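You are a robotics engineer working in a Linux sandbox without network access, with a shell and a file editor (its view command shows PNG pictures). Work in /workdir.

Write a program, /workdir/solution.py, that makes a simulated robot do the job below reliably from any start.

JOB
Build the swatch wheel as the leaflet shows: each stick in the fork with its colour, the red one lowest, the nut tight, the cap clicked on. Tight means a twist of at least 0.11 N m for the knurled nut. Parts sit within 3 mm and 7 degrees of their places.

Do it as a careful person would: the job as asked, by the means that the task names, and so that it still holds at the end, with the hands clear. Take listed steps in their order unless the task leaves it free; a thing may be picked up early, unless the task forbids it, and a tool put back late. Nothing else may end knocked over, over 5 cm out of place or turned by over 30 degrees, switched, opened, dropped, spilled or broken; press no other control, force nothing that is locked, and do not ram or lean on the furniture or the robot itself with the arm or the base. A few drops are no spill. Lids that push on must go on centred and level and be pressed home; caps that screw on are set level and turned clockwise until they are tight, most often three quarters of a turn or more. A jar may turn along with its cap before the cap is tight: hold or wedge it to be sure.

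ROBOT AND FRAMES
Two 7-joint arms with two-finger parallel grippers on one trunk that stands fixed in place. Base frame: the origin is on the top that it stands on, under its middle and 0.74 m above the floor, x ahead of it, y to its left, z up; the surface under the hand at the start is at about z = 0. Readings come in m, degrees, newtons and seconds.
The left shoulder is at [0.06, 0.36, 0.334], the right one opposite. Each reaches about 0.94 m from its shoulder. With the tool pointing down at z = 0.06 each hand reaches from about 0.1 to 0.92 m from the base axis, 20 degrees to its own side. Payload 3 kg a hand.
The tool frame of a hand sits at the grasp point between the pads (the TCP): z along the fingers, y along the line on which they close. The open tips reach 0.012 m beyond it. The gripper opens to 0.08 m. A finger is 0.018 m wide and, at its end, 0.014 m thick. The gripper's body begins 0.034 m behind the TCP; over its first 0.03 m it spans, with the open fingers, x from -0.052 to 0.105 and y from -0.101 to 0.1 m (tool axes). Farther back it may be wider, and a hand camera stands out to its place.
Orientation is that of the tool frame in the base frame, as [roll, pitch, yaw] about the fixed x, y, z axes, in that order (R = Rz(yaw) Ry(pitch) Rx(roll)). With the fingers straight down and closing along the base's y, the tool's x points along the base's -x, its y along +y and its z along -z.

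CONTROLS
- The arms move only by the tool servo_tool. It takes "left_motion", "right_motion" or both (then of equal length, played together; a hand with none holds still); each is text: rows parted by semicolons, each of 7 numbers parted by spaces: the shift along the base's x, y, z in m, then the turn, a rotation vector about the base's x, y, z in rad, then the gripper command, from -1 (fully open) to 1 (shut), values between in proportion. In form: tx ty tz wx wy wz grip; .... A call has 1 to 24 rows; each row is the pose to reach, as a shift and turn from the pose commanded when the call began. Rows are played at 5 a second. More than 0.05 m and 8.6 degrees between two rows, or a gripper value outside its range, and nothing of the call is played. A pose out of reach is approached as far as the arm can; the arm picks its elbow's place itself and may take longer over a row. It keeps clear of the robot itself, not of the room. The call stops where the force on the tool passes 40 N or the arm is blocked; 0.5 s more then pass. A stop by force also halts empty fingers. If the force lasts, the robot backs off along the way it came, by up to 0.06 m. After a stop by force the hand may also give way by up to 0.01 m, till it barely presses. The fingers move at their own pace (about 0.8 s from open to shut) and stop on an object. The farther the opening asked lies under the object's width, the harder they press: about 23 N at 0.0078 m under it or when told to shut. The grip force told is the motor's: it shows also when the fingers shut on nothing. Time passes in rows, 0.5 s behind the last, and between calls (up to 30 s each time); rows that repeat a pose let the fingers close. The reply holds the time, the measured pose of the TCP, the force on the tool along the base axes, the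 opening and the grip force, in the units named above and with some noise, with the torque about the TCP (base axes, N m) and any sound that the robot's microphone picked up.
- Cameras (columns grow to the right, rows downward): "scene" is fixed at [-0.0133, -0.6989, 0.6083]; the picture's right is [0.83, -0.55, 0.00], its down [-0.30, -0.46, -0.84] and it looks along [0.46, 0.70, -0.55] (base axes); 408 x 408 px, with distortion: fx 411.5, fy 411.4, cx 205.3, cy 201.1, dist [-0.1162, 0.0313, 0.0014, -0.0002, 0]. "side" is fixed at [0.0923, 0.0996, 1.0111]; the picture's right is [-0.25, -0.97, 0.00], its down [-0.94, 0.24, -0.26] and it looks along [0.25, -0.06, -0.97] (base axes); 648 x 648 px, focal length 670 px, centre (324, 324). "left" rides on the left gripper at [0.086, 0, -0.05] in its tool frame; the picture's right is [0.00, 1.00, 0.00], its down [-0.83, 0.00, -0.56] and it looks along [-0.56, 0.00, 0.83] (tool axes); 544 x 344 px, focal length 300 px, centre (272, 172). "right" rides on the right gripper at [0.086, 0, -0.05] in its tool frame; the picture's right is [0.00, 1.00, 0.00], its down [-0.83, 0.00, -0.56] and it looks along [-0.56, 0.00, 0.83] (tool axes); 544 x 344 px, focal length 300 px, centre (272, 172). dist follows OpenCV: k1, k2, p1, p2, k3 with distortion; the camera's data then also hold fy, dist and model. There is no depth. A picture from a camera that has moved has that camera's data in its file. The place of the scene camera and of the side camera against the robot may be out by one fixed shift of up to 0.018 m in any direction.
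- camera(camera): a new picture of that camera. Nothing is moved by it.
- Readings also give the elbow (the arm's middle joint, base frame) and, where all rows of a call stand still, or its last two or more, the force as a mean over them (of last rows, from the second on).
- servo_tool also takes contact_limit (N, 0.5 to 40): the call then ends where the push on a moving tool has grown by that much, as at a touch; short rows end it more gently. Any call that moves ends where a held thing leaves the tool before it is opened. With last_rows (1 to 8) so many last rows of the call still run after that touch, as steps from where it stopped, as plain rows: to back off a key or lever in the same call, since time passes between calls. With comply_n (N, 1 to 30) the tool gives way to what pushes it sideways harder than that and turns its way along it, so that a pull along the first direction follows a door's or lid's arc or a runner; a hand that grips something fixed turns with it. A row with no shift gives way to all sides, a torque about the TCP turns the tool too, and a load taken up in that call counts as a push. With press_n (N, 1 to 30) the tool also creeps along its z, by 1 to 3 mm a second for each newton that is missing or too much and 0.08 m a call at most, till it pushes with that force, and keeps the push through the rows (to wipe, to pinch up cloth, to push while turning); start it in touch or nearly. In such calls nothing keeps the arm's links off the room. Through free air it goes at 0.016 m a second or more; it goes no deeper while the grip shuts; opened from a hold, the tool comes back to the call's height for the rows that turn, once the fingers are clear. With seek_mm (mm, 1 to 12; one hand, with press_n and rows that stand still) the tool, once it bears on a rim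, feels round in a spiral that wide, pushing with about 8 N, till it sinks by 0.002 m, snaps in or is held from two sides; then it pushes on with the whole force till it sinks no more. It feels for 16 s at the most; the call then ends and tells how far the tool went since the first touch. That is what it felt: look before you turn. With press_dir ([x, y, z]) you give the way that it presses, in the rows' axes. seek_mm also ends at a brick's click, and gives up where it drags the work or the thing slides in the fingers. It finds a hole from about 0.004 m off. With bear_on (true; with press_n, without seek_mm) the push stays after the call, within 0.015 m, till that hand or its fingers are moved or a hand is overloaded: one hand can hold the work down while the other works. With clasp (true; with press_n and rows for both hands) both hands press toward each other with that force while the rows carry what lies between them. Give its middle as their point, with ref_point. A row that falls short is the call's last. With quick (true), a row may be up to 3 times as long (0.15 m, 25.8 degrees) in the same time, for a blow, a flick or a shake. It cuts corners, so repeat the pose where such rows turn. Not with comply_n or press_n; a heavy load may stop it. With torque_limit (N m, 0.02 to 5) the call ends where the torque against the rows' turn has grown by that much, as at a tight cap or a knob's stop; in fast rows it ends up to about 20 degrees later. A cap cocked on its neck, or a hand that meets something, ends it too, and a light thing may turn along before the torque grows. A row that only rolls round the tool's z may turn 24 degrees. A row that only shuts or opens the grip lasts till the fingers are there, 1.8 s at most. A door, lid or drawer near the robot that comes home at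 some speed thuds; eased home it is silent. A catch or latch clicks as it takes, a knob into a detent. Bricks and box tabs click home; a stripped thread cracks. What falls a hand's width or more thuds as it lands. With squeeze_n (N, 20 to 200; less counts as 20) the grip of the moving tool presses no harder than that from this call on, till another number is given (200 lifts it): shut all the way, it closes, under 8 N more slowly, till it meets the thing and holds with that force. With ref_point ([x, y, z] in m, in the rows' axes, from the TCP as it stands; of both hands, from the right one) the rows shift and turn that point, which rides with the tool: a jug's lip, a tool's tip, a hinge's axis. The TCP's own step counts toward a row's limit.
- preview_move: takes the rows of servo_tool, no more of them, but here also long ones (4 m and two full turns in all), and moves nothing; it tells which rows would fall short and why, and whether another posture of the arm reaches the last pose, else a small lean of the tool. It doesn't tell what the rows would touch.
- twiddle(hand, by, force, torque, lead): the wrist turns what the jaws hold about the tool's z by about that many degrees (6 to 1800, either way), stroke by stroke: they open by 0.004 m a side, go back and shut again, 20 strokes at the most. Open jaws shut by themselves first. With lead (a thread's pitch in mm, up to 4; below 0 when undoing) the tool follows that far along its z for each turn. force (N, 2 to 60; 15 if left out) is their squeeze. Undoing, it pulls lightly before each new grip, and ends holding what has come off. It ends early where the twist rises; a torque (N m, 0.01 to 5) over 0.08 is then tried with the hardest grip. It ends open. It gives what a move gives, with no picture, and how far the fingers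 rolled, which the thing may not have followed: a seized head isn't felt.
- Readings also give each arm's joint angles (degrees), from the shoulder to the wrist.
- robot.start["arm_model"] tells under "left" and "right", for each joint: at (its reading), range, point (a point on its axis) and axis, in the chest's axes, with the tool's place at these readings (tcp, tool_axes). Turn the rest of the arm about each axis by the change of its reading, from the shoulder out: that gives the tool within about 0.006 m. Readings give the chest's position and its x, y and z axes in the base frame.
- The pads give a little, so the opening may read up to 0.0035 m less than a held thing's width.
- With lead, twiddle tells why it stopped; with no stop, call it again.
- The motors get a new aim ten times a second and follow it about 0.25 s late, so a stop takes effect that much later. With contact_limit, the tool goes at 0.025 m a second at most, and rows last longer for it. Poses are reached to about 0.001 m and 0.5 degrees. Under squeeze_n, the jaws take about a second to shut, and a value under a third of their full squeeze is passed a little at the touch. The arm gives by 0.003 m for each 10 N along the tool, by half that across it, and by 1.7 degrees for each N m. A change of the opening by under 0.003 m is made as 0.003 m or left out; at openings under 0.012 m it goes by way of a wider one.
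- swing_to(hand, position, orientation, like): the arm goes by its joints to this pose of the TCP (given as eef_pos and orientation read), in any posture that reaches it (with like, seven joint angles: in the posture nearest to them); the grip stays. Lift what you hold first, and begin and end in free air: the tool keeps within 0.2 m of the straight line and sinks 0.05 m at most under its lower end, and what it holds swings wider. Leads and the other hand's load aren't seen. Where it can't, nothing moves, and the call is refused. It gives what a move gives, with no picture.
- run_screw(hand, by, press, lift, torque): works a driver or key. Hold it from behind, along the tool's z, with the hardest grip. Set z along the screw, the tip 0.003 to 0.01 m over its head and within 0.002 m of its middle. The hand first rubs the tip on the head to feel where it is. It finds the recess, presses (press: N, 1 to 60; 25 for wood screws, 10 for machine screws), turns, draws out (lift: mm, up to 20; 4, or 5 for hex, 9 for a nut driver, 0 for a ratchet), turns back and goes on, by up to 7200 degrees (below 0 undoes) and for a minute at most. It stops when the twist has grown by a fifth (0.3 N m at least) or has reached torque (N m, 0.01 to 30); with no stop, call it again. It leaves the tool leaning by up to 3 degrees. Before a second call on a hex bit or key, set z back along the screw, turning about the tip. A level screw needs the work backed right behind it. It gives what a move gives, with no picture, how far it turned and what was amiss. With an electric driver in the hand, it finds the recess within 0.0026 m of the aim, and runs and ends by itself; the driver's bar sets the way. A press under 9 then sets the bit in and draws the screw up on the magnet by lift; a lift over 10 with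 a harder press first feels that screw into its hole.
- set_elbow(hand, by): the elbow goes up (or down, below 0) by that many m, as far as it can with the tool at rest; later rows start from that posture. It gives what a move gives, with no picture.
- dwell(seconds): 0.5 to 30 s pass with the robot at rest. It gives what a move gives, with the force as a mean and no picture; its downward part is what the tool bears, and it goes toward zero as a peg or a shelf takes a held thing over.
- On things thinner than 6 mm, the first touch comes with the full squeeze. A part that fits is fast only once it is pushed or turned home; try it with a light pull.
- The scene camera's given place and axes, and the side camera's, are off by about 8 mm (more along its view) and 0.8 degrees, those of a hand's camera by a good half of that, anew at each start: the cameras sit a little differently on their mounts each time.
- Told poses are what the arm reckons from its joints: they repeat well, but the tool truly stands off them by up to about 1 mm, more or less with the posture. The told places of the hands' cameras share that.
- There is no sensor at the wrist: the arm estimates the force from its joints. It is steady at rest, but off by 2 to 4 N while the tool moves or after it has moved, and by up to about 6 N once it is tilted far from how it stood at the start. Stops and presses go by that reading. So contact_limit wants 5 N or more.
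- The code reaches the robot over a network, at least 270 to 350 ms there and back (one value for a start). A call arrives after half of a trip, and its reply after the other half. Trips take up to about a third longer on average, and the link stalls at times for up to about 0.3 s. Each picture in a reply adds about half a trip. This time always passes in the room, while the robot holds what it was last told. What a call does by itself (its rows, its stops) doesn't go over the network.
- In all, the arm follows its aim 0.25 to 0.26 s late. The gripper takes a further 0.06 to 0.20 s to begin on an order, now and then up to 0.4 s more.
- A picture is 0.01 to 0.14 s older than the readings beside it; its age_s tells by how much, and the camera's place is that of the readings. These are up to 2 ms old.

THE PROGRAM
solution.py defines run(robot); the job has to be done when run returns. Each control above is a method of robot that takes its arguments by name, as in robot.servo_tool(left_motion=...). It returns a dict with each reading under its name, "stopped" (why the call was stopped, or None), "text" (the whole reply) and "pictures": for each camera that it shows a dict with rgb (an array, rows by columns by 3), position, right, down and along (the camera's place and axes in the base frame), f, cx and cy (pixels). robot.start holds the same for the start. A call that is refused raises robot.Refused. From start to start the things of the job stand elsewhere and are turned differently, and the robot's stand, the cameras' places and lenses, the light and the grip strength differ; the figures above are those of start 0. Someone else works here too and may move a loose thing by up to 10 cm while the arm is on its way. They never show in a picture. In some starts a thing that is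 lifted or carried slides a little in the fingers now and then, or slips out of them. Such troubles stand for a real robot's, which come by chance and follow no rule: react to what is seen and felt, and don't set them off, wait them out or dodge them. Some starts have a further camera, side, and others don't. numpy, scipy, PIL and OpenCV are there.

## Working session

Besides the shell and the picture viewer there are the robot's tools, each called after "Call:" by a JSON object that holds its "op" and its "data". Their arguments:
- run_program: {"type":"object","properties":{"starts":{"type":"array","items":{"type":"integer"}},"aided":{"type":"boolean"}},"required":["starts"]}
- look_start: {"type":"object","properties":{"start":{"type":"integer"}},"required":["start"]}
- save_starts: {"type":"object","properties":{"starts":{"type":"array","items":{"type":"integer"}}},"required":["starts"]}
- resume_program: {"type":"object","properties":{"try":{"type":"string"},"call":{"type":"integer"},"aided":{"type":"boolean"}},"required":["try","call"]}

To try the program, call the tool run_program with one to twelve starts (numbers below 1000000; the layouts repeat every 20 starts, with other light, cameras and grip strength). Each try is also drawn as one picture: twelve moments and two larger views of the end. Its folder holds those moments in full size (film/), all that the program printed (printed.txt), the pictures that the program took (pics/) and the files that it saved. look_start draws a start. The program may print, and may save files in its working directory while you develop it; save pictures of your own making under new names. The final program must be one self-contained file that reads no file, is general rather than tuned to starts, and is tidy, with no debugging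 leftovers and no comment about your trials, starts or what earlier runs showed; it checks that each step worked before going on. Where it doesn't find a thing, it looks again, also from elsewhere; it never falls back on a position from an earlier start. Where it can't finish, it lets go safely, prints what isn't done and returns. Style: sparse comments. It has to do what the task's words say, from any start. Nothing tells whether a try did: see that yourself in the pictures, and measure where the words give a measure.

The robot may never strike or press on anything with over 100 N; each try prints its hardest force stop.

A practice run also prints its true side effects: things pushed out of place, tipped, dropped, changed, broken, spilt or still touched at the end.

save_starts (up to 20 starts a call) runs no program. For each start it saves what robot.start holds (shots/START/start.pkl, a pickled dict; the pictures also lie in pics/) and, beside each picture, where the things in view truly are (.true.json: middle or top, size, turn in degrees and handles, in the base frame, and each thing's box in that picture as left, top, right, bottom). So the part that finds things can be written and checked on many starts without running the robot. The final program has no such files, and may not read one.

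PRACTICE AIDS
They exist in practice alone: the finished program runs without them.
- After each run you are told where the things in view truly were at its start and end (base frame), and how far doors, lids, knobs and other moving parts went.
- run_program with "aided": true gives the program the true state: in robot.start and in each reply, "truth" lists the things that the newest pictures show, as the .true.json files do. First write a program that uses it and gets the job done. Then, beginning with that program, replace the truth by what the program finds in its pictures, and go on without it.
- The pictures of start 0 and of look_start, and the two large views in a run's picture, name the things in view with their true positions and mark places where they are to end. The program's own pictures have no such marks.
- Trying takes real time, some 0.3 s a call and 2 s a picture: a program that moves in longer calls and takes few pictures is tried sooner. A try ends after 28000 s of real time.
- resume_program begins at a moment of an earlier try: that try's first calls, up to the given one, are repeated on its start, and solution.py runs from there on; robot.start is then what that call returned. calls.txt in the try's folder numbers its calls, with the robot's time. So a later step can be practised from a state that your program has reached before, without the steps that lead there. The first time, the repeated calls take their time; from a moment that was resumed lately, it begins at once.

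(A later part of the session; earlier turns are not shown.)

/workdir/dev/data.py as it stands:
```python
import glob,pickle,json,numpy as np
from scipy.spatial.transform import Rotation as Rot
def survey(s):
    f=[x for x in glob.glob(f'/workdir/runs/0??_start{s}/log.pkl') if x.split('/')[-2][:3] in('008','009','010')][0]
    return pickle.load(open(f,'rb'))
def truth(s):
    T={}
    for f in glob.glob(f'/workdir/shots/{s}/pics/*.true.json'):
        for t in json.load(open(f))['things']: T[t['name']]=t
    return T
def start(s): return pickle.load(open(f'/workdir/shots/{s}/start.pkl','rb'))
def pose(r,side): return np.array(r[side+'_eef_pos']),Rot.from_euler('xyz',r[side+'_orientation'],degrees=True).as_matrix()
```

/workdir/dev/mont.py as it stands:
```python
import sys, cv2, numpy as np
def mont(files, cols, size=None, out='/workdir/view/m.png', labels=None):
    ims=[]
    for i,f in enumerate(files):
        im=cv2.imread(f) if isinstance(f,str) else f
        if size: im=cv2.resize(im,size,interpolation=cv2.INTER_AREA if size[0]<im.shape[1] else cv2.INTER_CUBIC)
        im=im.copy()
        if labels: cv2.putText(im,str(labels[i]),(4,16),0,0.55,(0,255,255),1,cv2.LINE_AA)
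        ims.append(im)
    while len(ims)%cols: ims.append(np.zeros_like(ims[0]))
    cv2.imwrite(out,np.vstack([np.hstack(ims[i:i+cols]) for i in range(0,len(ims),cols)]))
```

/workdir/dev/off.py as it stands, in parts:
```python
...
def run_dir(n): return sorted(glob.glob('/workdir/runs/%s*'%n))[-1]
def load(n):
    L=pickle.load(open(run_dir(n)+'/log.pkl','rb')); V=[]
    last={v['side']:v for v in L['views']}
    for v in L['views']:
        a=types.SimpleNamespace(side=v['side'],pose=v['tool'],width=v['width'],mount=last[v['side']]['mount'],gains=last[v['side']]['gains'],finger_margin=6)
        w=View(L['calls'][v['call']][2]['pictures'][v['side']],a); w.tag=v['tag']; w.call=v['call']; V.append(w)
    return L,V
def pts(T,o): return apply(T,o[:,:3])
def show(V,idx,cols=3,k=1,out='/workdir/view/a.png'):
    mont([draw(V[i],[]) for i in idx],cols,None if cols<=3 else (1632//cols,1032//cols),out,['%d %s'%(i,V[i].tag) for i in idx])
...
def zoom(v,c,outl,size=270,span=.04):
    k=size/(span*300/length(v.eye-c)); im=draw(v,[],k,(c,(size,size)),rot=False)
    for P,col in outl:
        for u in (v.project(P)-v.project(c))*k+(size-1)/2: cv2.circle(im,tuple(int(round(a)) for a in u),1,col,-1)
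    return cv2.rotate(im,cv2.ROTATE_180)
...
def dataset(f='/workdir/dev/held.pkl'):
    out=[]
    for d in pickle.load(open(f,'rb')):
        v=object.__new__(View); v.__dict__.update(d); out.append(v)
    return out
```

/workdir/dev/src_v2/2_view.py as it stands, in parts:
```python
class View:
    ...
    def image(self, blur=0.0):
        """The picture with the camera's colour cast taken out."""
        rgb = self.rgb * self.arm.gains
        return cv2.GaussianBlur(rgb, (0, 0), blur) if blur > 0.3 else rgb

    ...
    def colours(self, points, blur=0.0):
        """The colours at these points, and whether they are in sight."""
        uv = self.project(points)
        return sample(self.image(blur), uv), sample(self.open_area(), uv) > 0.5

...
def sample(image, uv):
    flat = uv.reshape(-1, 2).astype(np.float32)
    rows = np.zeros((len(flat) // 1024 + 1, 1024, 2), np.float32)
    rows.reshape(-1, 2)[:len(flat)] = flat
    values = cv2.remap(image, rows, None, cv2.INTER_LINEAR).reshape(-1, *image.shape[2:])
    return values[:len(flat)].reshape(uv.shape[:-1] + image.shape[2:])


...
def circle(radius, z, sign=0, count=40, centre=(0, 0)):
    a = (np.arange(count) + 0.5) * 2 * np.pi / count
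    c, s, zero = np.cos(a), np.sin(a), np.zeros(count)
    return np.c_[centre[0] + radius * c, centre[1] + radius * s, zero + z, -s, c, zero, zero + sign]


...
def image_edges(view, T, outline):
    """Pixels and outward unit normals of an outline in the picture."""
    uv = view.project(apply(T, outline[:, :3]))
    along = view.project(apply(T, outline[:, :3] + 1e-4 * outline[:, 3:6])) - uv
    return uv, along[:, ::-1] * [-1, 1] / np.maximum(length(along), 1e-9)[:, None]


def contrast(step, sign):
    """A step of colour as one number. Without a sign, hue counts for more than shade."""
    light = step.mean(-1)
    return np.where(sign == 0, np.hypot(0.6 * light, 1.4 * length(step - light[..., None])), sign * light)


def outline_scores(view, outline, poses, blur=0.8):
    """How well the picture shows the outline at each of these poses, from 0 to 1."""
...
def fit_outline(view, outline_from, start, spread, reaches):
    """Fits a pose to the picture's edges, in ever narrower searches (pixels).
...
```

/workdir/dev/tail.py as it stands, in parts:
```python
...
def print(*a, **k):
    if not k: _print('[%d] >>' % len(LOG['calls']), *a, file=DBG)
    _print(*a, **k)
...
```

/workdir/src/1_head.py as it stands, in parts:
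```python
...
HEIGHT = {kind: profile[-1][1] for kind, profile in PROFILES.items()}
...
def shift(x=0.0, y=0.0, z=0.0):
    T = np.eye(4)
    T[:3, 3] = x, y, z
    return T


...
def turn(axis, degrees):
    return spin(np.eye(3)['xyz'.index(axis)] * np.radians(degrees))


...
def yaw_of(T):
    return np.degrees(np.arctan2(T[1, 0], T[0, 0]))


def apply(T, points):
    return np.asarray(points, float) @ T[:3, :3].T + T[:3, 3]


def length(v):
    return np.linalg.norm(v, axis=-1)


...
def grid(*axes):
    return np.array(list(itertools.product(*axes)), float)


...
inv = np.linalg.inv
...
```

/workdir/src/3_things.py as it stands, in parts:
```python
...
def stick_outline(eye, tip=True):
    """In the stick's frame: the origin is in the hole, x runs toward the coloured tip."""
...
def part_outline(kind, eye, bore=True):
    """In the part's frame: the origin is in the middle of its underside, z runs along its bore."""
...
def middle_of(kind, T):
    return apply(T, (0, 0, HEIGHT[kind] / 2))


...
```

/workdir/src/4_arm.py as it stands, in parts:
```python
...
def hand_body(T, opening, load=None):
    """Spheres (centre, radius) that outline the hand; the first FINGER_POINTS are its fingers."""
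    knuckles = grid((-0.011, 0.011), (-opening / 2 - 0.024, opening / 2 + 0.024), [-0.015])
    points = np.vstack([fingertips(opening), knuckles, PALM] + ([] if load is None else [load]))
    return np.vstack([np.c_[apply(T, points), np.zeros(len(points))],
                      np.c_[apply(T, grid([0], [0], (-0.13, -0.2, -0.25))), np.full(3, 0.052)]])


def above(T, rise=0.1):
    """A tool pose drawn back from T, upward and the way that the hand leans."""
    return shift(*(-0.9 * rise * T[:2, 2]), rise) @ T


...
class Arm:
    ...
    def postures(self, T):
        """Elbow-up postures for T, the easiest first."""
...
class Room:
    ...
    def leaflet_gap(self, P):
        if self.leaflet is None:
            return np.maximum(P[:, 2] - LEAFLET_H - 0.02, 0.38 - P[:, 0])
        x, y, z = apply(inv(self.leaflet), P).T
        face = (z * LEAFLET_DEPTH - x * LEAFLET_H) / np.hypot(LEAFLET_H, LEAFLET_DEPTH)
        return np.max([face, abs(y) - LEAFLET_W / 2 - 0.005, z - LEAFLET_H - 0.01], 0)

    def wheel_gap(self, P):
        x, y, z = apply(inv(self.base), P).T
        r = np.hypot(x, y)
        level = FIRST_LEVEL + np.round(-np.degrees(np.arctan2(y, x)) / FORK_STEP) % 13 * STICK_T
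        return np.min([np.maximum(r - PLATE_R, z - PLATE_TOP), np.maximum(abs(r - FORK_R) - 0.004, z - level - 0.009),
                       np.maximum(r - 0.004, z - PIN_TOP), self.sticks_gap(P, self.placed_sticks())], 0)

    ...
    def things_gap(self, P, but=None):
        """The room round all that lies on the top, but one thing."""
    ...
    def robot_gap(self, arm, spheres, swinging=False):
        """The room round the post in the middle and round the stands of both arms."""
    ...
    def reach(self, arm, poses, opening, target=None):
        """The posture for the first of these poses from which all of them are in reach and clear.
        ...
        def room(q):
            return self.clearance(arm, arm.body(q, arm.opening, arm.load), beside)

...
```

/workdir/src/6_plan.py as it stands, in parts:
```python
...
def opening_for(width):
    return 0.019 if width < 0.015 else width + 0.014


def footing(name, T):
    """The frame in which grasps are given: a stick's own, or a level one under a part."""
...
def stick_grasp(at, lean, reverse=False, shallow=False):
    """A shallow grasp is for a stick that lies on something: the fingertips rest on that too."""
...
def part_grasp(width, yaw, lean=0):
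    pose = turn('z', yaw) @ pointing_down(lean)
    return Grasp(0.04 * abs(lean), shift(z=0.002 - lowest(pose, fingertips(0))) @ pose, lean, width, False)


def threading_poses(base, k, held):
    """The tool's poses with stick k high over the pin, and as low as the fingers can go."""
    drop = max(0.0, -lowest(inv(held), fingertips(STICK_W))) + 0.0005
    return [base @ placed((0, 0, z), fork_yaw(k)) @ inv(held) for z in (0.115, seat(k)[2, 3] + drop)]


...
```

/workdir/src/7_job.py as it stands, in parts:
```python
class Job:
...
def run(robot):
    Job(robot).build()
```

```bash
cd /workdir/dev; cat > t30.py <<'E'
from off import *
D=[v for v in dataset() if v.s.tag=='ring_is_on']
def test(v,mode):
    held=v.s.held; pivot=inv(held)[0,3]
    stick,changes=v.tool@held,grid(np.arange(-2,16,.5),np.arange(-15,16)*.001)
    poses=[stick@shift(pivot)@turn('y',a)@shift(s-pivot) for a,s in changes]
    o=stick_outline(apply(inv(stick),v.eye),tip=False); o=o[o[:,0]<.02]
    if mode>=1: o[:,6]=0
    if mode>=2: o=o[length(o[:,:2])>.004]
    sc=outline_scores(v,o,poses); same=(changes[:,0]<4)&(abs(changes[:,1])<.0015)
    return sc[same].max(),sc[~same].max(),changes[sc.argmax()]*(1,1e3)
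rows=[]
for v in D:
    r=[test(v,m) for m in (0,1,2)]
    rows.append(r)
    if min(a-b for a,b,_ in r)<.02 or v.s.stopped: print(v.run[4:],v.s.i,v.s.holds,v.s.lean,'STOP' if v.s.stopped else '',*['| %.2f %.2f %s'%x for x in r])
print(np.percentile([[x[0]-x[1] for x in r] for r in rows],[5,25,50,75],axis=0))
E
python3 t30.py
```

```text
start101 37 red 0  | 0.64 0.64 [ 1. -1.] | 0.68 0.67 [ 2. -1.] | 0.84 0.83 [ 1.5 -1. ]
start101 43 orange 10  | 0.64 0.63 [ 2. -1.] | 0.67 0.62 [ 2. -1.] | 0.79 0.66 [0.5 0. ]
start101 49 yellow 0  | 0.47 0.48 [ 4. -2.] | 0.64 0.62 [0. 0.] | 0.74 0.72 [ 2.5 -1. ]
start101 55 green 0  | 0.61 0.61 [ 2. -1.] | 0.78 0.76 [ 1.5 -1. ] | 0.88 0.88 [ 1.5 -1. ]
start101 61 teal 10  | 0.52 0.51 [0. 0.] | 0.67 0.66 [ 2. -1.] | 0.69 0.68 [ 3. -1.]
start101 67 blue 0 STOP | 0.77 0.75 [1.5 0. ] | 0.74 0.72 [0.5 0. ] | 0.79 0.77 [0.5 0. ]
start101 70 blue 0  | 0.49 0.50 [ 4. -2.] | 0.70 0.69 [0. 0.] | 0.74 0.71 [0. 0.]
start101 82 pink 10  | 0.66 0.66 [ 2. -1.] | 0.75 0.71 [-0.5  0. ] | 0.80 0.75 [0. 0.]
start101 88 white 0  | 0.50 0.49 [-1.5  1. ] | 0.65 0.65 [ 5. -3.] | 0.69 0.68 [0. 0.]
start101 94 beige 10  | 0.43 0.47 [ 7. -2.] | 0.53 0.49 [0. 0.] | 0.63 0.58 [ 3. -1.]
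start101 100 brown 0  | 0.44 0.44 [ 3.5 -2. ] | 0.55 0.55 [ 4. -2.] | 0.62 0.61 [ 2. -1.]
start101 106 grey 0  | 0.53 0.51 [ 1. -1.] | 0.54 0.53 [ 1.5 -1. ] | 0.59 0.57 [0. 0.]
start101 112 black 10  | 0.45 0.45 [ 1.5 -1. ] | 0.50 0.49 [ 2. -1.] | 0.49 0.49 [ 2. -1.]
start102 45 red 0  | 0.56 0.56 [ 2.5 -2. ] | 0.66 0.66 [ 2. -1.] | 0.87 0.85 [ 1.5 -1. ]
start102 51 orange 20  | 0.66 0.63 [-1.  0.] | 0.69 0.69 [ 6. -1.] | 0.85 0.82 [0.5 0. ]
start102 57 yellow 0  | 0.58 0.57 [ 1.5 -1. ] | 0.69 0.65 [0. 0.] | 0.78 0.71 [0. 0.]
start102 63 green 0  | 0.48 0.47 [ 1. -1.] | 0.71 0.68 [0.5 0. ] | 0.83 0.78 [0. 0.]
start102 75 blue 0  | 0.57 0.55 [-0.5  0. ] | 0.64 0.63 [ 1.5 -1. ] | 0.72 0.70 [ 2. -1.]
start102 81 purple 10  | 0.68 0.61 [-0.5  0. ] | 0.67 0.65 [-0.5  0. ] | 0.75 0.70 [0.5 0. ]
start102 87 pink 10  | 0.79 0.78 [0. 0.] | 0.76 0.71 [-0.5  0. ] | 0.86 0.77 [0. 0.]
start102 93 white 0  | 0.46 0.49 [ 5.5 -4. ] | 0.60 0.60 [ 7. -4.] | 0.67 0.64 [-1.  1.]
start102 99 beige 20  | 0.77 0.77 [3.5 0. ] | 0.70 0.65 [-0.5  0. ] | 0.75 0.66 [0. 0.]
start102 105 brown 0  | 0.32 0.34 [ 3.5 -2. ] | 0.60 0.57 [0. 0.] | 0.66 0.63 [ 1.5 -1. ]
start102 111 grey 0  | 0.40 0.39 [-1.5  0. ] | 0.59 0.57 [0.5 0. ] | 0.65 0.63 [0. 0.]
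start102 117 black 0  | 0.38 0.35 [-0.5  0. ] | 0.52 0.51 [ 2. -1.] | 0.64 0.62 [0. 0.]
start105 34 red 0  | 0.40 0.42 [ 5. -2.] | 0.57 0.55 [0. 0.] | 0.71 0.66 [0. 0.]
start105 40 orange 36  | 0.77 0.77 [3.5 0. ] | 0.77 0.77 [3. 0.] | 0.93 0.91 [2. 0.]
start105 46 yellow 10  | 0.63 0.63 [ 4.5 -1. ] | 0.59 0.61 [ 5.5 -1. ] | 0.71 0.71 [1. 0.]
start105 52 green 0  | 0.50 0.50 [ 1.5 -1. ] | 0.69 0.68 [ 2.5 -1. ] | 0.79 0.77 [ 3. -1.]
start105 58 teal 36  | 0.89 0.86 [2. 0.] | 0.79 0.77 [1.5 0. ] | 0.88 0.85 [1.5 0. ]
start105 64 blue 0  | 0.49 0.48 [ 2. -1.] | 0.64 0.64 [ 2. -1.] | 0.69 0.69 [ 4.5 -2. ]
start105 76 pink 36  | 0.61 0.56 [1. 0.] | 0.51 0.48 [1. 0.] | 0.52 0.52 [7.5 1. ]
start105 82 white 0  | 0.43 0.49 [ 6.5 -4. ] | 0.66 0.65 [ 1.5 -1. ] | 0.67 0.66 [ 2. -1.]
start105 85 white 0  | 0.49 0.51 [ 6.5 -4. ] | 0.67 0.66 [ 2. -1.] | 0.68 0.69 [ 4. -2.]
start105 95 beige 0  | 0.41 0.42 [ 7. -4.] | 0.61 0.62 [ 5.5 -3. ] | 0.61 0.63 [ 6. -3.]
start105 101 brown 20 STOP | 0.79 0.76 [1.5 0. ] | 0.70 0.68 [1.5 0. ] | 0.63 0.60 [1.5 0. ]
start105 104 brown 20 STOP | 0.78 0.74 [0.5 0. ] | 0.69 0.67 [-2.  1.] | 0.63 0.62 [0.5 0. ]
start105 107 brown 20 STOP | 0.80 0.79 [1. 0.] | 0.69 0.68 [1. 0.] | 0.65 0.63 [0.5 0. ]
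start105 110 brown 20  | 0.39 0.37 [ 1.5 -1. ] | 0.58 0.59 [ 4. -1.] | 0.64 0.64 [ 3.5 -1. ]
start105 116 grey 0  | 0.46 0.47 [ 2.5 -2. ] | 0.56 0.56 [0. 0.] | 0.71 0.69 [ 1.5 -1. ]
start105 122 black 30  | 0.50 0.51 [5. 0.] | 0.49 0.44 [0. 0.] | 0.52 0.47 [1. 0.]
start115 43 red 0  | 0.59 0.60 [ 4.5 -3. ] | 0.76 0.76 [0.5 0. ] | 0.89 0.89 [ 2. -1.]
start115 67 teal 10  | 0.45 0.44 [ 1.5 -1. ] | 0.68 0.64 [0. 0.] | 0.72 0.70 [0. 0.]
start115 91 white 0 STOP | 0.79 0.76 [-0.5  1. ] | 0.69 0.67 [ 1.5 -1. ] | 0.74 0.72 [ 1.5 -1. ]
start115 94 white 0 STOP | 0.77 0.73 [1.5 0. ] | 0.69 0.68 [ 2. -1.] | 0.75 0.71 [0. 0.]
start115 97 white 0  | 0.52 0.50 [-1.5  1. ] | 0.68 0.66 [ 1.5 -1. ] | 0.73 0.71 [ 1.5 -1. ]
start115 103 beige 10 STOP | 0.85 0.76 [-0.5  1. ] | 0.71 0.67 [-1.  1.] | 0.67 0.62 [-1.5  1. ]
start115 112 brown 10  | 0.60 0.59 [-0.5  0. ] | 0.66 0.63 [0. 0.] | 0.70 0.70 [ 4. -1.]
start115 118 grey 0  | 0.41 0.40 [ 1. -1.] | 0.55 0.52 [ 2.5 -1. ] | 0.57 0.52 [0. 0.]
start115 124 black 10  | 0.19 0.20 [ 4.5 -2. ] | 0.44 0.42 [0. 0.] | 0.48 0.44 [0. 0.]
start103 49 red 20  | 0.51 0.50 [ 3.5 -1. ] | 0.64 0.66 [ 4.5 -1. ] | 0.79 0.80 [ 4. -1.]
start103 55 orange 0  | 0.57 0.56 [ 1. -1.] | 0.67 0.65 [ 2. -1.] | 0.83 0.81 [ 1.5 -1. ]
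start103 61 yellow 0  | 0.59 0.58 [-0.5  0. ] | 0.69 0.69 [ 2. -1.] | 0.86 0.86 [ 2. -1.]
start103 67 green 0  | 0.60 0.58 [-0.5  0. ] | 0.72 0.72 [ 2.5 -1. ] | 0.85 0.84 [ 2.5 -1. ]
start103 73 teal 10  | 0.57 0.55 [ 2.5 -1. ] | 0.62 0.61 [ 2. -1.] | 0.70 0.69 [ 3.5 -1. ]
start103 79 blue 30  | 0.66 0.66 [3.5 0. ] | 0.58 0.57 [1.5 0. ] | 0.64 0.63 [1.5 0. ]
start103 85 purple 0  | 0.61 0.61 [ 3.5 -2. ] | 0.68 0.68 [0. 0.] | 0.83 0.84 [ 3.5 -2. ]
start103 91 pink 10  | 0.72 0.71 [ 2.5 -1. ] | 0.71 0.68 [-0.5  0. ] | 0.82 0.80 [ 2.5 -1. ]
start103 97 white 10  | 0.53 0.52 [ 3. -1.] | 0.62 0.61 [ 2.5 -1. ] | 0.66 0.64 [0.5 0. ]
start103 103 beige 0  | 0.39 0.40 [ 4. -3.] | 0.59 0.58 [ 2.5 -1. ] | 0.64 0.63 [ 2. -1.]
start103 109 brown 36  | 0.35 0.34 [-0.5  0. ] | 0.34 0.34 [2.5 0. ] | 0.29 0.35 [ 15.5 -15. ]
start103 115 grey 0  | 0.30 0.30 [-1.  0.] | 0.50 0.49 [ 3. -1.] | 0.59 0.58 [ 2. -1.]
start103 121 black 10 STOP | 0.46 0.35 [-1.5  1. ] | 0.40 0.38 [2.5 0. ] | 0.37 0.40 [ 0. 11.]
start103 124 black 10  | 0.21 0.18 [ 2. -1.] | 0.35 0.35 [-1.5  0. ] | 0.38 0.40 [15.5  7. ]
start106 33 red 0  | 0.55 0.55 [ 2.5 -2. ] | 0.65 0.63 [0. 0.] | 0.82 0.79 [ 1.5 -1. ]
start106 39 orange 0  | 0.41 0.44 [ 6. -4.] | 0.64 0.65 [ 4. -2.] | 0.71 0.70 [ 2. -1.]
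start106 45 yellow 0  | 0.58 0.57 [ 1.5 -1. ] | 0.71 0.69 [ 2. -1.] | 0.85 0.82 [1. 0.]
start106 51 green 0  | 0.54 0.55 [ 3. -2.] | 0.73 0.72 [-1.5  1. ] | 0.80 0.78 [ 2.5 -1. ]
start106 57 teal 0  | 0.58 0.56 [0. 0.] | 0.70 0.70 [ 2. -1.] | 0.76 0.75 [0.5 0. ]
start106 63 blue 0  | 0.54 0.53 [0.5 0. ] | 0.70 0.69 [0. 0.] | 0.77 0.74 [-1.5  1. ]
start106 69 purple 0  | 0.57 0.57 [ 3. -2.] | 0.69 0.68 [ 2. -1.] | 0.73 0.73 [ 2. -1.]
start106 75 pink 0  | 0.56 0.55 [ 1.5 -1. ] | 0.70 0.69 [ 2. -1.] | 0.78 0.75 [0. 0.]
start106 81 white 0  | 0.53 0.53 [ 7.5 -5. ] | 0.62 0.63 [ 5. -3.] | 0.69 0.69 [ 3.5 -2. ]
start106 87 beige 0  | 0.52 0.56 [ 6. -4.] | 0.63 0.64 [ 3.5 -2. ] | 0.67 0.67 [ 3.5 -2. ]
start106 93 brown 0  | 0.39 0.39 [ 1. -1.] | 0.55 0.52 [0.5 0. ] | 0.63 0.57 [0. 0.]
start106 99 grey 0  | 0.27 0.25 [-0.5  0. ] | 0.46 0.45 [0. 0.] | 0.57 0.53 [0. 0.]
start106 105 black 0  | 0.19 0.20 [ 6.5 -4. ] | 0.45 0.43 [0. 0.] | 0.42 0.38 [0. 0.]
start107 41 red 10  | 0.56 0.57 [ 5.5 -3. ] | 0.67 0.66 [ 3. -1.] | 0.82 0.82 [ 2. -1.]
start107 47 orange 20  | 0.77 0.79 [ 5.5 -1. ] | 0.72 0.71 [0. 0.] | 0.88 0.86 [1. 0.]
start107 59 green 0  | 0.56 0.52 [ 2. -1.] | 0.66 0.64 [0. 0.] | 0.72 0.71 [1. 0.]
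start107 65 teal 20  | 0.66 0.67 [ 4. -1.] | 0.65 0.64 [-1.  0.] | 0.72 0.71 [0. 0.]
start107 77 purple 20  | 0.70 0.64 [-2.  0.] | 0.63 0.61 [-2.  0.] | 0.73 0.70 [-1.  0.]
start107 89 white 0  | 0.49 0.48 [-2.  1.] | 0.65 0.64 [ 1.5 -1. ] | 0.72 0.69 [-1.  1.]
start107 101 brown 0  | 0.45 0.40 [-1.  0.] | 0.56 0.58 [ 6. -3.] | 0.63 0.62 [ 2. -1.]
start107 107 grey 0  | 0.40 0.38 [ 1.5 -1. ] | 0.52 0.52 [ 6. -3.] | 0.67 0.65 [ 2. -1.]
start107 113 black 0  | 0.36 0.33 [ 1.5 -1. ] | 0.47 0.49 [ 6.5 -3. ] | 0.50 0.51 [ 4.5 -2. ]
start108 45 red 0  | 0.34 0.33 [ 3.5 -1. ] | 0.63 0.49 [0.5 0. ] | 0.73 0.53 [0. 0.]
start108 51 orange 0  | 0.32 0.41 [ 3. -2.] | 0.63 0.56 [-0.5  0. ] | 0.72 0.60 [-0.5  0. ]
start108 54 orange 0  | 0.18 0.26 [ 3. -5.] | 0.61 0.57 [0.5 0. ] | 0.69 0.59 [-0.5  0. ]
start108 57 orange 0  | 0.18 0.27 [-0.5 -5. ] | 0.61 0.59 [ 2. -1.] | 0.68 0.64 [-0.5  0. ]
start108 60 orange 0 STOP | 0.36 0.36 [2. 0.] | 0.64 0.59 [ 2. -1.] | 0.69 0.62 [-1.  0.]
start108 63 orange 0  | 0.24 0.30 [ 11. -12.] | 0.61 0.53 [-0.5  0. ] | 0.68 0.58 [-0.5  0. ]
start108 66 orange 0 STOP | 0.44 0.44 [-1.  1.] | 0.67 0.57 [0. 0.] | 0.70 0.61 [ 2.5 -1. ]
start108 72 orange 0  | 0.19 0.29 [ 2.5 -5. ] | 0.59 0.54 [-2.  1.] | 0.70 0.60 [0. 0.]
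start108 75 orange 0  | 0.15 0.29 [ 1. -4.] | 0.61 0.57 [0.5 0. ] | 0.70 0.62 [0. 0.]
start108 78 orange 0  | 0.22 0.29 [-1.5 -4. ] | 0.59 0.50 [-2.  1.] | 0.69 0.60 [0. 0.]
start108 81 orange 0 STOP | 0.41 0.46 [ 3.5 -2. ] | 0.70 0.59 [0.5 0. ] | 0.73 0.63 [0.5 0. ]
start108 84 orange 0  | 0.20 0.32 [-1.5 -4. ] | 0.59 0.47 [0. 0.] | 0.72 0.62 [-2.  1.]
start108 87 orange 0 STOP | 0.41 0.51 [ 5. -3.] | 0.68 0.57 [-2.  1.] | 0.75 0.65 [-2.  1.]
start108 93 orange 0  | 0.15 0.29 [ 6. -4.] | 0.64 0.55 [-0.5  0. ] | 0.71 0.62 [-0.5  0. ]
start108 96 orange 0  | 0.21 0.26 [ 2.5 -5. ] | 0.61 0.53 [0. 0.] | 0.68 0.65 [-2.  1.]
start108 99 orange 0  | 0.21 0.30 [-2. -4.] | 0.58 0.49 [0. 0.] | 0.71 0.63 [0. 0.]
start108 102 orange 0  | 0.15 0.30 [ 1. -4.] | 0.66 0.56 [-0.5  0. ] | 0.71 0.63 [-0.5  0. ]
start108 105 orange 0  | 0.31 0.31 [ 4.5 -1. ] | 0.63 0.54 [0.5 0. ] | 0.71 0.61 [0. 0.]
start108 115 yellow 10  | 0.43 0.47 [ 6. -1.] | 0.55 0.58 [ 5. -1.] | 0.68 0.67 [1.5 0. ]
start108 121 green 0  | 0.48 0.41 [-0.5  0. ] | 0.62 0.62 [ 3.5 -1. ] | 0.67 0.66 [-1.  1.]
start109 37 red 0  | 0.48 0.47 [ 1. -1.] | 0.64 0.62 [ 2. -1.] | 0.80 0.77 [ 1.5 -1. ]
start109 43 orange 0  | 0.40 0.38 [-1.  1.] | 0.72 0.69 [0. 0.] | 0.83 0.80 [ 1.5 -1. ]
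start109 49 yellow 0  | 0.67 0.67 [ 3. -2.] | 0.77 0.76 [ 2. -1.] | 0.90 0.89 [ 2. -1.]
start109 61 teal 30  | 0.72 0.72 [4. 0.] | 0.65 0.64 [1.5 0. ] | 0.78 0.76 [2. 0.]
start109 67 blue 0  | 0.50 0.47 [-0.5  0. ] | 0.62 0.60 [0. 0.] | 0.71 0.70 [ 2. -1.]
start109 85 white 0  | 0.41 0.40 [ 0.5 -1. ] | 0.56 0.54 [ 1.5 -1. ] | 0.63 0.61 [ 1.5 -1. ]
start109 91 beige 20  | 0.57 0.50 [1. 0.] | 0.57 0.56 [3. 0.] | 0.59 0.57 [3. 0.]
start109 97 brown 0  | 0.50 0.49 [ 1. -1.] | 0.58 0.58 [ 2.5 -1. ] | 0.66 0.62 [ 2. -1.]
start109 103 grey 0  | 0.51 0.49 [ 1. -1.] | 0.57 0.55 [ 2. -1.] | 0.70 0.67 [ 1.5 -1. ]
start109 109 black 20  | 0.47 0.44 [-2.  0.] | 0.52 0.51 [2. 0.] | 0.56 0.52 [0.5 0. ]
start110 37 red 0  | 0.34 0.34 [-1.  0.] | 0.59 0.57 [ 2.5 -1. ] | 0.73 0.69 [0. 0.]
start110 43 orange 20  | 0.56 0.63 [ 7. -1.] | 0.71 0.72 [4. 0.] | 0.78 0.76 [2. 0.]
start110 46 orange 20  | 0.54 0.56 [ 7.5 -1. ] | 0.66 0.66 [4. 0.] | 0.78 0.75 [0.5 0. ]
start110 52 yellow 0  | 0.58 0.57 [ 1. -1.] | 0.70 0.68 [0. 0.] | 0.78 0.75 [1. 0.]
start110 58 green 0  | 0.48 0.48 [ 6.5 -4. ] | 0.71 0.68 [0. 0.] | 0.76 0.73 [-1.  1.]
start110 64 teal 20  | 0.55 0.56 [ 6. -1.] | 0.56 0.52 [-2.  0.] | 0.61 0.60 [-1.  0.]
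start110 70 blue 0  | 0.54 0.50 [-0.5  0. ] | 0.64 0.62 [0. 0.] | 0.72 0.68 [-2.  1.]
start110 76 purple 20  | 0.75 0.74 [-0.5  0. ] | 0.65 0.66 [ 5. -1.] | 0.72 0.71 [-0.5  0. ]
start110 82 pink 20  | 0.73 0.66 [-2.  0.] | 0.69 0.67 [-2.  0.] | 0.70 0.61 [-1.5  0. ]
start110 88 white 0  | 0.45 0.45 [-2.  1.] | 0.74 0.73 [ 2. -1.] | 0.74 0.73 [-0.5  0. ]
start110 100 brown 10  | 0.47 0.46 [-1.  0.] | 0.62 0.63 [ 5.5 -2. ] | 0.71 0.70 [ 3. -1.]
start110 106 grey 0  | 0.54 0.54 [ 3. -2.] | 0.60 0.60 [ 2. -1.] | 0.70 0.70 [ 2. -1.]
start110 112 black 20  | 0.50 0.50 [ 4. -1.] | 0.52 0.52 [ 4. -1.] | 0.57 0.57 [ 4.5 -1. ]
start111 44 red 0  | 0.58 0.57 [-0.5  0. ] | 0.67 0.66 [ 1.5 -1. ] | 0.80 0.78 [ 1.5 -1. ]
start111 50 orange 10  | 0.50 0.50 [ 2. -1.] | 0.57 0.58 [ 4. -1.] | 0.66 0.67 [ 4. -1.]
start111 56 yellow 0  | 0.65 0.62 [ 1. -1.] | 0.76 0.76 [ 1.5 -1. ] | 0.89 0.88 [ 1.5 -1. ]
start111 62 green 0  | 0.55 0.55 [ 3. -2.] | 0.67 0.67 [ 2. -1.] | 0.73 0.71 [ 1.5 -1. ]
start111 68 teal 10  | 0.57 0.57 [ 3. -1.] | 0.68 0.66 [ 2.5 -1. ] | 0.72 0.71 [ 3.5 -1. ]
start111 74 blue 0  | 0.57 0.57 [ 3. -2.] | 0.74 0.74 [-1.5  1. ] | 0.84 0.80 [-1.5  1. ]
start111 80 purple 10  | 0.61 0.58 [-0.5  0. ] | 0.60 0.59 [-1.  0.] | 0.67 0.65 [0. 0.]
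start111 92 white 0  | 0.50 0.51 [ 3. -2.] | 0.70 0.72 [ 3. -2.] | 0.76 0.76 [0. 0.]
start111 98 beige 10  | 0.47 0.39 [-2.  1.] | 0.60 0.58 [ 2.5 -1. ] | 0.61 0.61 [ 4. -1.]
start111 104 brown 0  | 0.51 0.52 [ 3. -2.] | 0.62 0.63 [ 3. -2.] | 0.65 0.65 [ 1.5 -1. ]
start111 110 grey 0  | 0.46 0.46 [ 2.5 -2. ] | 0.56 0.54 [0.5 0. ] | 0.63 0.60 [0. 0.]
start111 116 black 10  | 0.30 0.26 [ 2. -1.] | 0.38 0.37 [ 3.5 -1. ] | 0.42 0.37 [0. 0.]
[[-0.09 -0.01 -0.01]
 [-0.01  0.    0.01]
 [ 0.01  0.02  0.03]
 [ 0.03  0.03  0.05]]
```

```bash
cd /workdir/dev; cat > t31.py <<'E'
from off import *
D=[v for v in dataset() if v.s.tag=='put_on_pin']
ims=[];lab=[]
for kind in ('collar','washer','nut','cap'):
    W=[v for v in D if v.s.holds==kind]; seen=set(); n=0
    for a,v in zip(W,W[1:]):
        if a.run==v.run and v.run not in seen and (kind=='collar' or v.run[-3:] in('107','110','111')) and n<(6 if kind=='collar' else 2)  and (kind!='cap' or v.run[-3:]!='107'):
            seen.add(v.run); n+=1; T=v.tool@v.s.prior
            c=middle_of(kind,T); o=part_outline(kind,apply(inv(T),v.eye)); o=o[v.colours(pts(T,o))[1]]
            ims.append(zoom(v,c,[(pts(T,o),(0,0,255))],size=400,span=.036)); lab.append(v.run[-3:]+kind)
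mont(ims,4,None,'/workdir/view/a.png',lab)
E
python3 t31.py
```

```text
(no output)
```

View /workdir/view/a.png

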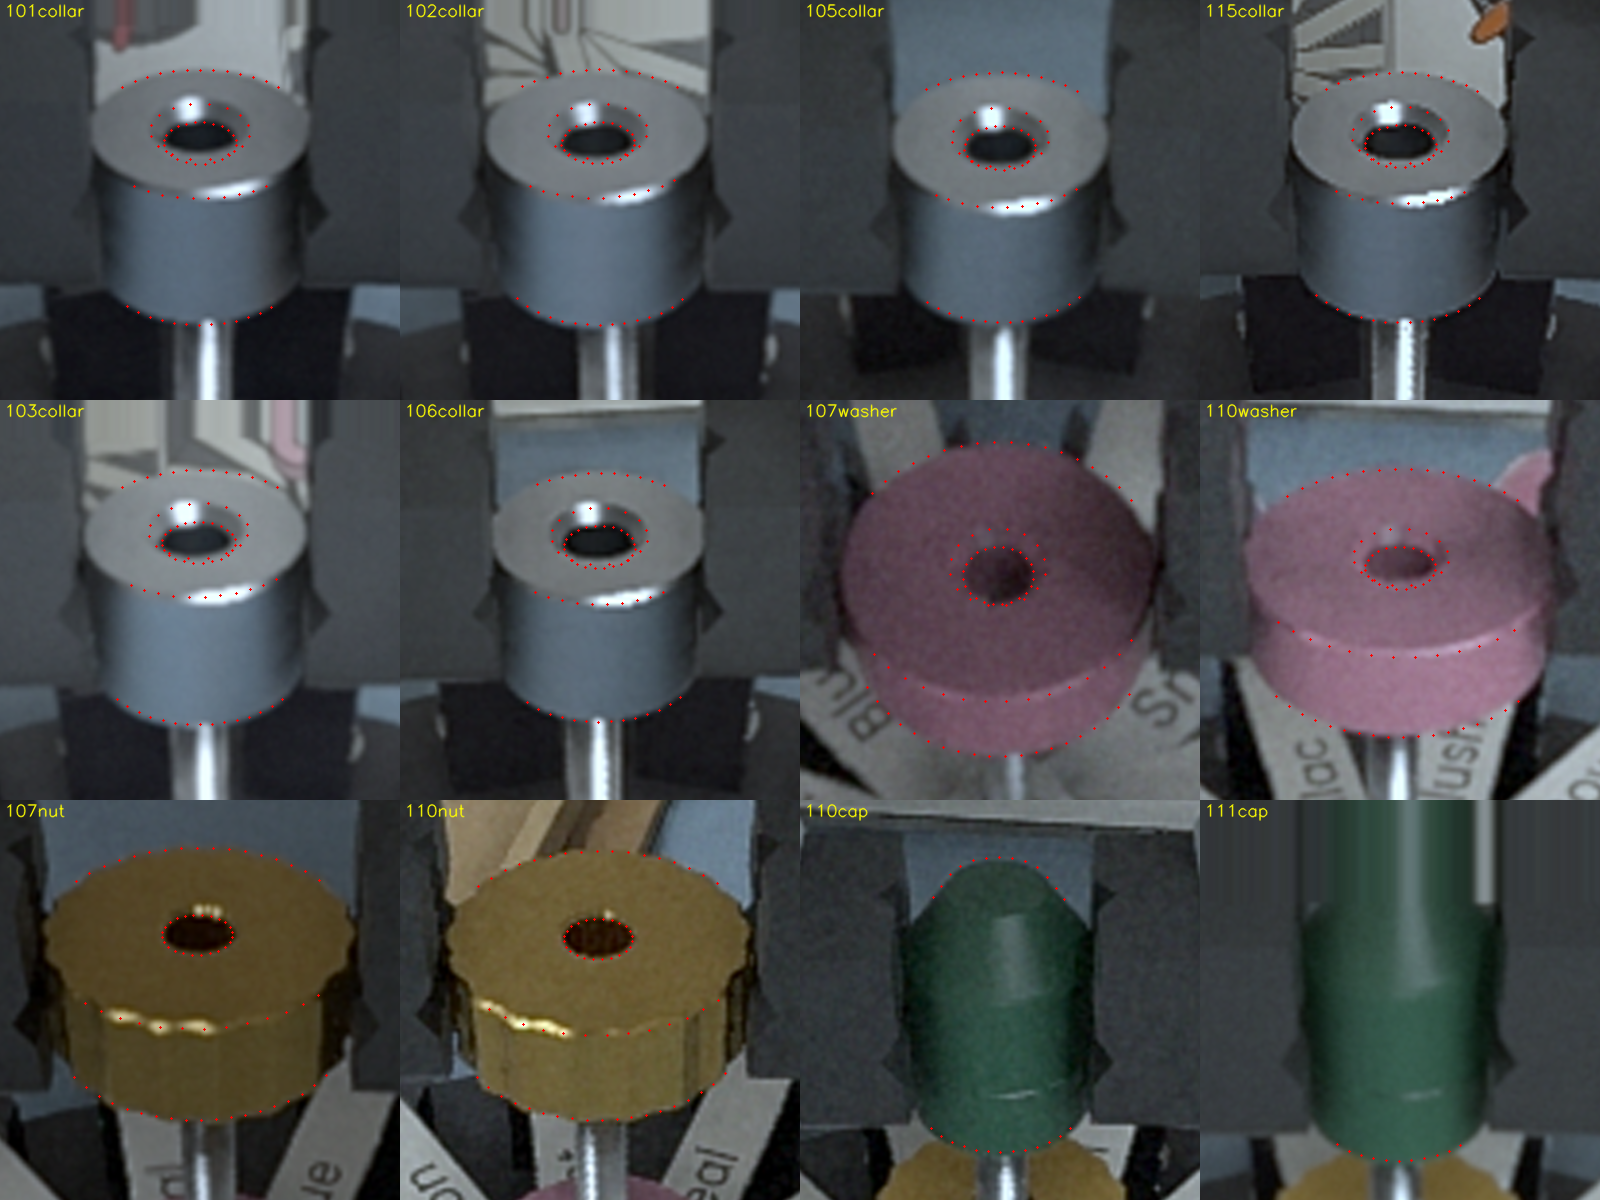

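```bash
cd /workdir/dev; cat > t32.py <<'E'
from off import *
D=[v for v in dataset() if v.s.tag=='put_on_pin']
for kind in ('collar','washer','nut'):
    W=[v for v in D if v.s.holds==kind]; H=HEIGHT[kind]
    Ts=[]
    for v in W:
        T,sh=fit_outline(v,lambda T:part_outline(kind,apply(inv(T),v.eye),False),v.tool@v.s.prior,(.0003,.0005,.0002,.1,.2,.01),(3,2,1.5)); Ts.append(T)
    for sign,rs in ((-1,np.arange(2.2,3.3,.1)),(0,np.arange(3.3,4.6,.1))):
        zs=np.arange(-1.6,.3,.1); S=np.zeros((len(rs),len(zs)))
        for v,T in zip(W,Ts):
            img=v.image(.5)
            for i,r in enumerate(rs):
                for j,z in enumerate(zs):
                    o=circle(r*1e-3,H+z*1e-3,sign,24); uv,n=image_edges(v,T,o)
                    S[i,j]+=np.tanh(contrast(sample(img,uv-.6*n)-sample(img,uv+.6*n),o[:,6])/15).mean()
        i,j=np.unravel_index(S.argmax(),S.shape); print(kind,sign,len(W),rs[i].round(2),zs[j].round(2),(S.max()/len(W)).round(2))
E
python3 t32.py; cd ..; grep -hE "^\[[0-9]+\] (stick|part) " runs/03[568]_*/dbg.txt | python3 -c "
import sys,re,numpy as np
for l in sys.stdin:
    v=[float(x) for x in re.findall(r'-?\d+\.\d*',l)]
    d=v[0:3] if 'stick' in l else v[3:6]
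    if np.hypot(*d[:2])>2.5: print(l.strip()[:110])"; grep -l "is not where it was" runs/0[23]*/printed.txt; grep -h "is not where it was" runs/0[23]*/printed.txt
```

```text
collar -1 30 2.7 -0.6 0.94
collar 0 30 3.9 0.2 0.66
washer -1 22 2.8 -0.7 0.85
washer 0 22 3.3 -1.0 0.38
nut -1 22 2.7 0.0 0.94
nut 0 22 3.3 0.2 0.56
[98] part cap [ 421.48 -494.83    7.92] [ 2.68 -0.34  0.17] 0.4616
[482] part nut [ 394.66 -280.48   -0.15] [ 2.07 -2.01 -0.01] 0.0339
runs/021_start0/printed.txt
runs/022_start0/printed.txt
runs/029_start0/printed.txt
runs/035_start105/printed.txt
runs/036_start105/printed.txt
runs/038_start108/printed.txt
Not finished: the base is not where it was
Not finished: the collar is not where it was
Trying again: the base is not where it was
Setback: the cap is not where it was
Setback: the nut is not where it was
Setback: the yellow stick is not where it was
```

```bash
cd /workdir/dev; cat >> off.py <<'E'
def job_at(run,label,L=None):
    import io
    L=L or pickle.load(open(run_dir(run)+'/log.pkl','rb')); rb=types.SimpleNamespace(start=L['start'],Refused=KeyError)
    class U(pickle.Unpickler):
        def persistent_load(s,p): return rb if p=='robot' else globals()[p]
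    job=U(io.BytesIO(L['snaps'][label][2])).load(); fresh=Job(rb)
    for a,b in list(zip(fresh.room.arms,job.room.arms))+[(getattr(fresh,n),getattr(job,n)) for n in ('room','lookout','planner')]+[(fresh,job)]:
        for k,v in a.__dict__.items(): b.__dict__.setdefault(k,v)
    return job
def desc(p): return p and '%s%d%s@%.0f(%.1f)'%(p.arm.side[0],p.grasp.lean,'s'*p.grasp.shallow,p.grasp.pose[0,3]*1e3,p.cost)
E
python3 - <<'E'
from off import *
job=job_at('038_start104','ready orange'); room=job.room; P=job.planner
print({n:(T[:3,3]*1e3).round().astype(int).tolist() for n,T in room.loose.items()}); print('base',room.base[:2,3],'leaf',room.leaflet[:2,3],yaw_of(room.leaflet))
W=pickle.load(open('world.pkl','rb')); print('was',W[4]['leaf'][:2,3],yaw_of(W[4]['leaf']),W[4]['cap'][:3,3])
name='orange'; room.stack=1
for arm in room.arms:
  print(arm.shoulder)
  for lean in (0,10,20,30,36):
    g=stick_grasp(.04,lean); T=room.loose[name]@g.pose
    h=hand_body(T,.019); Pp=h[:,:3]
    pk=room.reach(arm,[above(T),T],.019,name)
    poses=threading_poses(room.base,room.stack,inv(T)@room.loose[name]); pl=room.reach(arm,poses,.016,name)
    print(arm.side,lean,pk and round(pk[1],1),pl and round(pl[1],1),'things %.4f wheel %.4f leaf %.4f robot %.4f'%tuple((g_-h[:,3]).min() for g_ in (room.things_gap(Pp,name),room.wheel_gap(Pp),room.leaflet_gap(Pp),room.robot_gap(arm,h))))
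L,V=load('038_start104'); show(V,[0,1,2,3,26,28])
E
```

```text
{'white': [251, 163, 17], 'green': [242, 132, 17], 'blue': [269, 224, 17], 'yellow': [287, 286, 17], 'red': [260, 193, 17], 'beige': [254, -339, 17], 'pink': [306, -420, 17], 'purple': [221, -288, 17], 'orange': [239, -315, 17], 'brown': [278, 255, 17], 'teal': [274, -368, 17], 'black': [289, -393, 17], 'grey': [233, 101, 17], 'collar': [192, -134, 0], 'washer': [113, -26, 0], 'nut': [453, -67, 0], 'cap': [550, -299, 8]}
base [ 0.32 -0.05] leaf [ 0.49 -0.02] 0.0
was [ 0.49 -0.02] 0.0 [ 0.55 -0.3   0.01]
[0.06 0.36 0.33]
left 0 None 0.0 things -0.0009 wheel 0.0727 leaf 0.1627 robot 0.0070
left 10 None 0.1 things -0.0009 wheel 0.0665 leaf 0.1536 robot 0.0205
left 20 None 1.5 things -0.0009 wheel 0.0584 leaf 0.1425 robot 0.0369
left 30 None 2.2 things -0.0008 wheel 0.0486 leaf 0.1318 robot 0.0557
left 36 None 2.5 things -0.0008 wheel 0.0432 leaf 0.1226 robot 0.0678
[ 0.06 -0.36  0.33]
right 0 None 0.0 things -0.0009 wheel 0.0727 leaf 0.1627 robot 0.0070
right 10 None 0.2 things -0.0009 wheel 0.0665 leaf 0.1536 robot 0.0205
right 20 None 0.5 things -0.0009 wheel 0.0584 leaf 0.1425 robot 0.0369
right 30 None 0.7 things -0.0008 wheel 0.0486 leaf 0.1318 robot 0.0557
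right 36 None 0.7 things -0.0008 wheel 0.0432 leaf 0.1226 robot 0.0678
```

View /workdir/view/a.png

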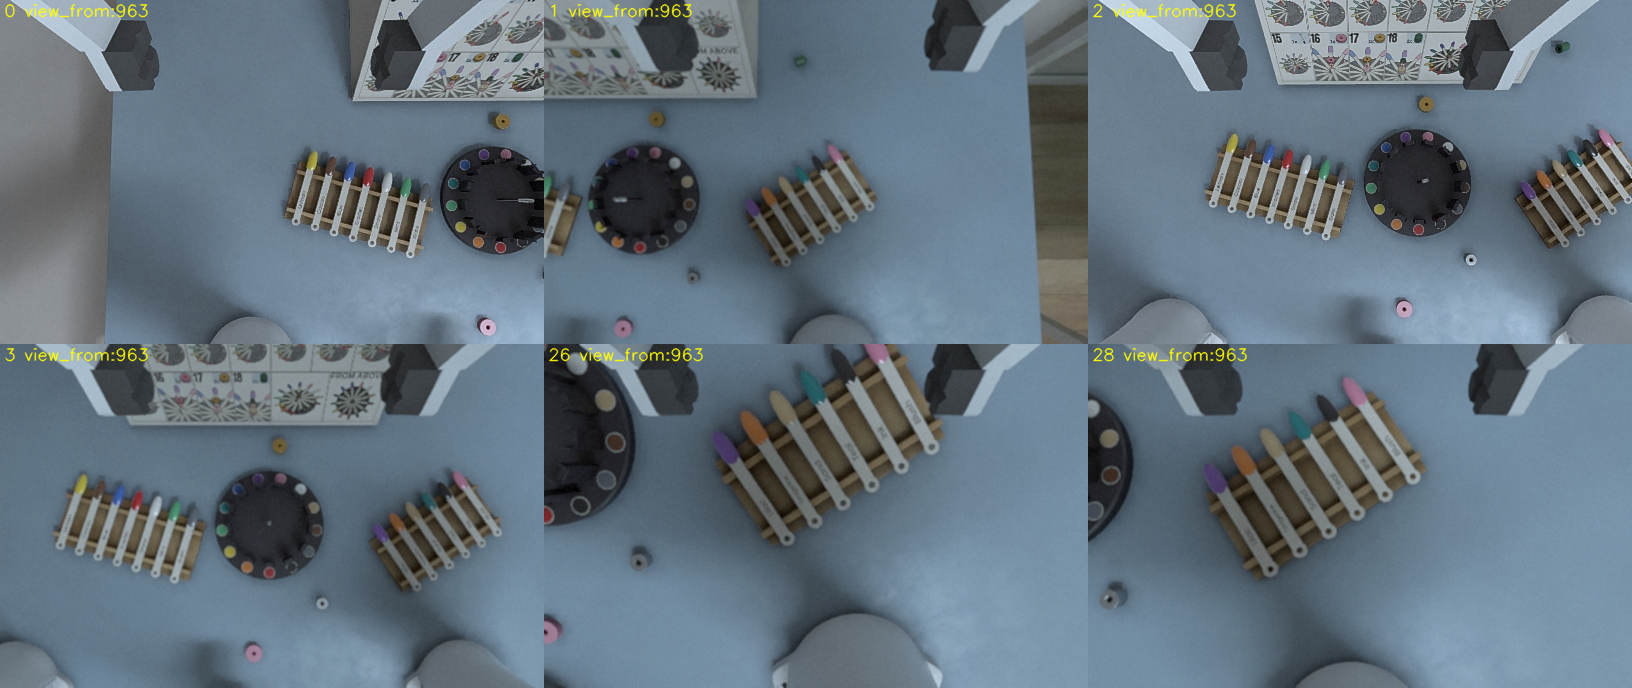

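```bash
cd /workdir/dev; python3 - <<'E'
from off import *
L,V=load('038_start109')
job=job_at('038_start109','cap',L); room=job.room; P=job.planner
T0=room.loose['cap']; print(T0[:3,3],T0[:3,2], middle_of('cap',T0))
i=[k for k,v in enumerate(V) if 97<=v.call<=111]; print(i); show(V,i[:6])
for arm in room.arms[1:]:
  for yaw in (0,90,180,270):
    for lean in (0,15,30,50,-15,-24):
        g=part_grasp(HEIGHT['cap'] if yaw%180 else .0154,yaw,lean); T=footing('cap',T0)@g.pose
        hs=[hand_body(U,opening_for(g.width)) for U in (above(T),T)]
        ps=arm.postures(T)
        print(yaw,lean,'robot %.3f %.3f'%tuple((room.robot_gap(arm,h)-h[:,3]).min() for h in hs),len(ps),ps and ps[0][1].__round__(1),len(arm.postures(above(T))))
E
```

```text
[ 0.11 -0.45  0.01] [ 0.97 -0.25 -0.  ] [ 0.12 -0.45  0.01]
[22, 23, 24, 25]
0 0 robot -0.063 -0.062 0 [] 0
0 15 robot -0.055 -0.055 1 4.0 0
0 30 robot -0.030 -0.049 0 [] 0
0 50 robot 0.023 -0.028 1 1.8 1
0 -15 robot -0.108 -0.096 0 [] 0
0 -24 robot -0.106 -0.094 0 [] 0
90 0 robot -0.070 -0.064 0 [] 0
90 15 robot -0.104 -0.089 0 [] 0
90 30 robot -0.107 -0.101 0 [] 0
90 50 robot -0.101 -0.098 0 [] 0
90 -15 robot -0.026 -0.047 0 [] 0
90 -24 robot -0.008 -0.037 0 [] 0
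180 0 robot -0.063 -0.062 0 [] 0
180 15 robot -0.108 -0.096 0 [] 0
180 30 robot -0.104 -0.102 0 [] 0
180 50 robot -0.107 -0.105 0 [] 0
180 -15 robot -0.024 -0.039 1 4.0 0
180 -24 robot -0.006 -0.032 0 [] 0
270 0 robot -0.070 -0.064 0 [] 0
270 15 robot -0.050 -0.047 1 4.1 0
270 30 robot -0.031 -0.044 0 [] 0
270 50 robot 0.019 -0.028 1 2.0 1
270 -15 robot -0.104 -0.089 0 [] 0
270 -24 robot -0.102 -0.098 0 [] 0
```

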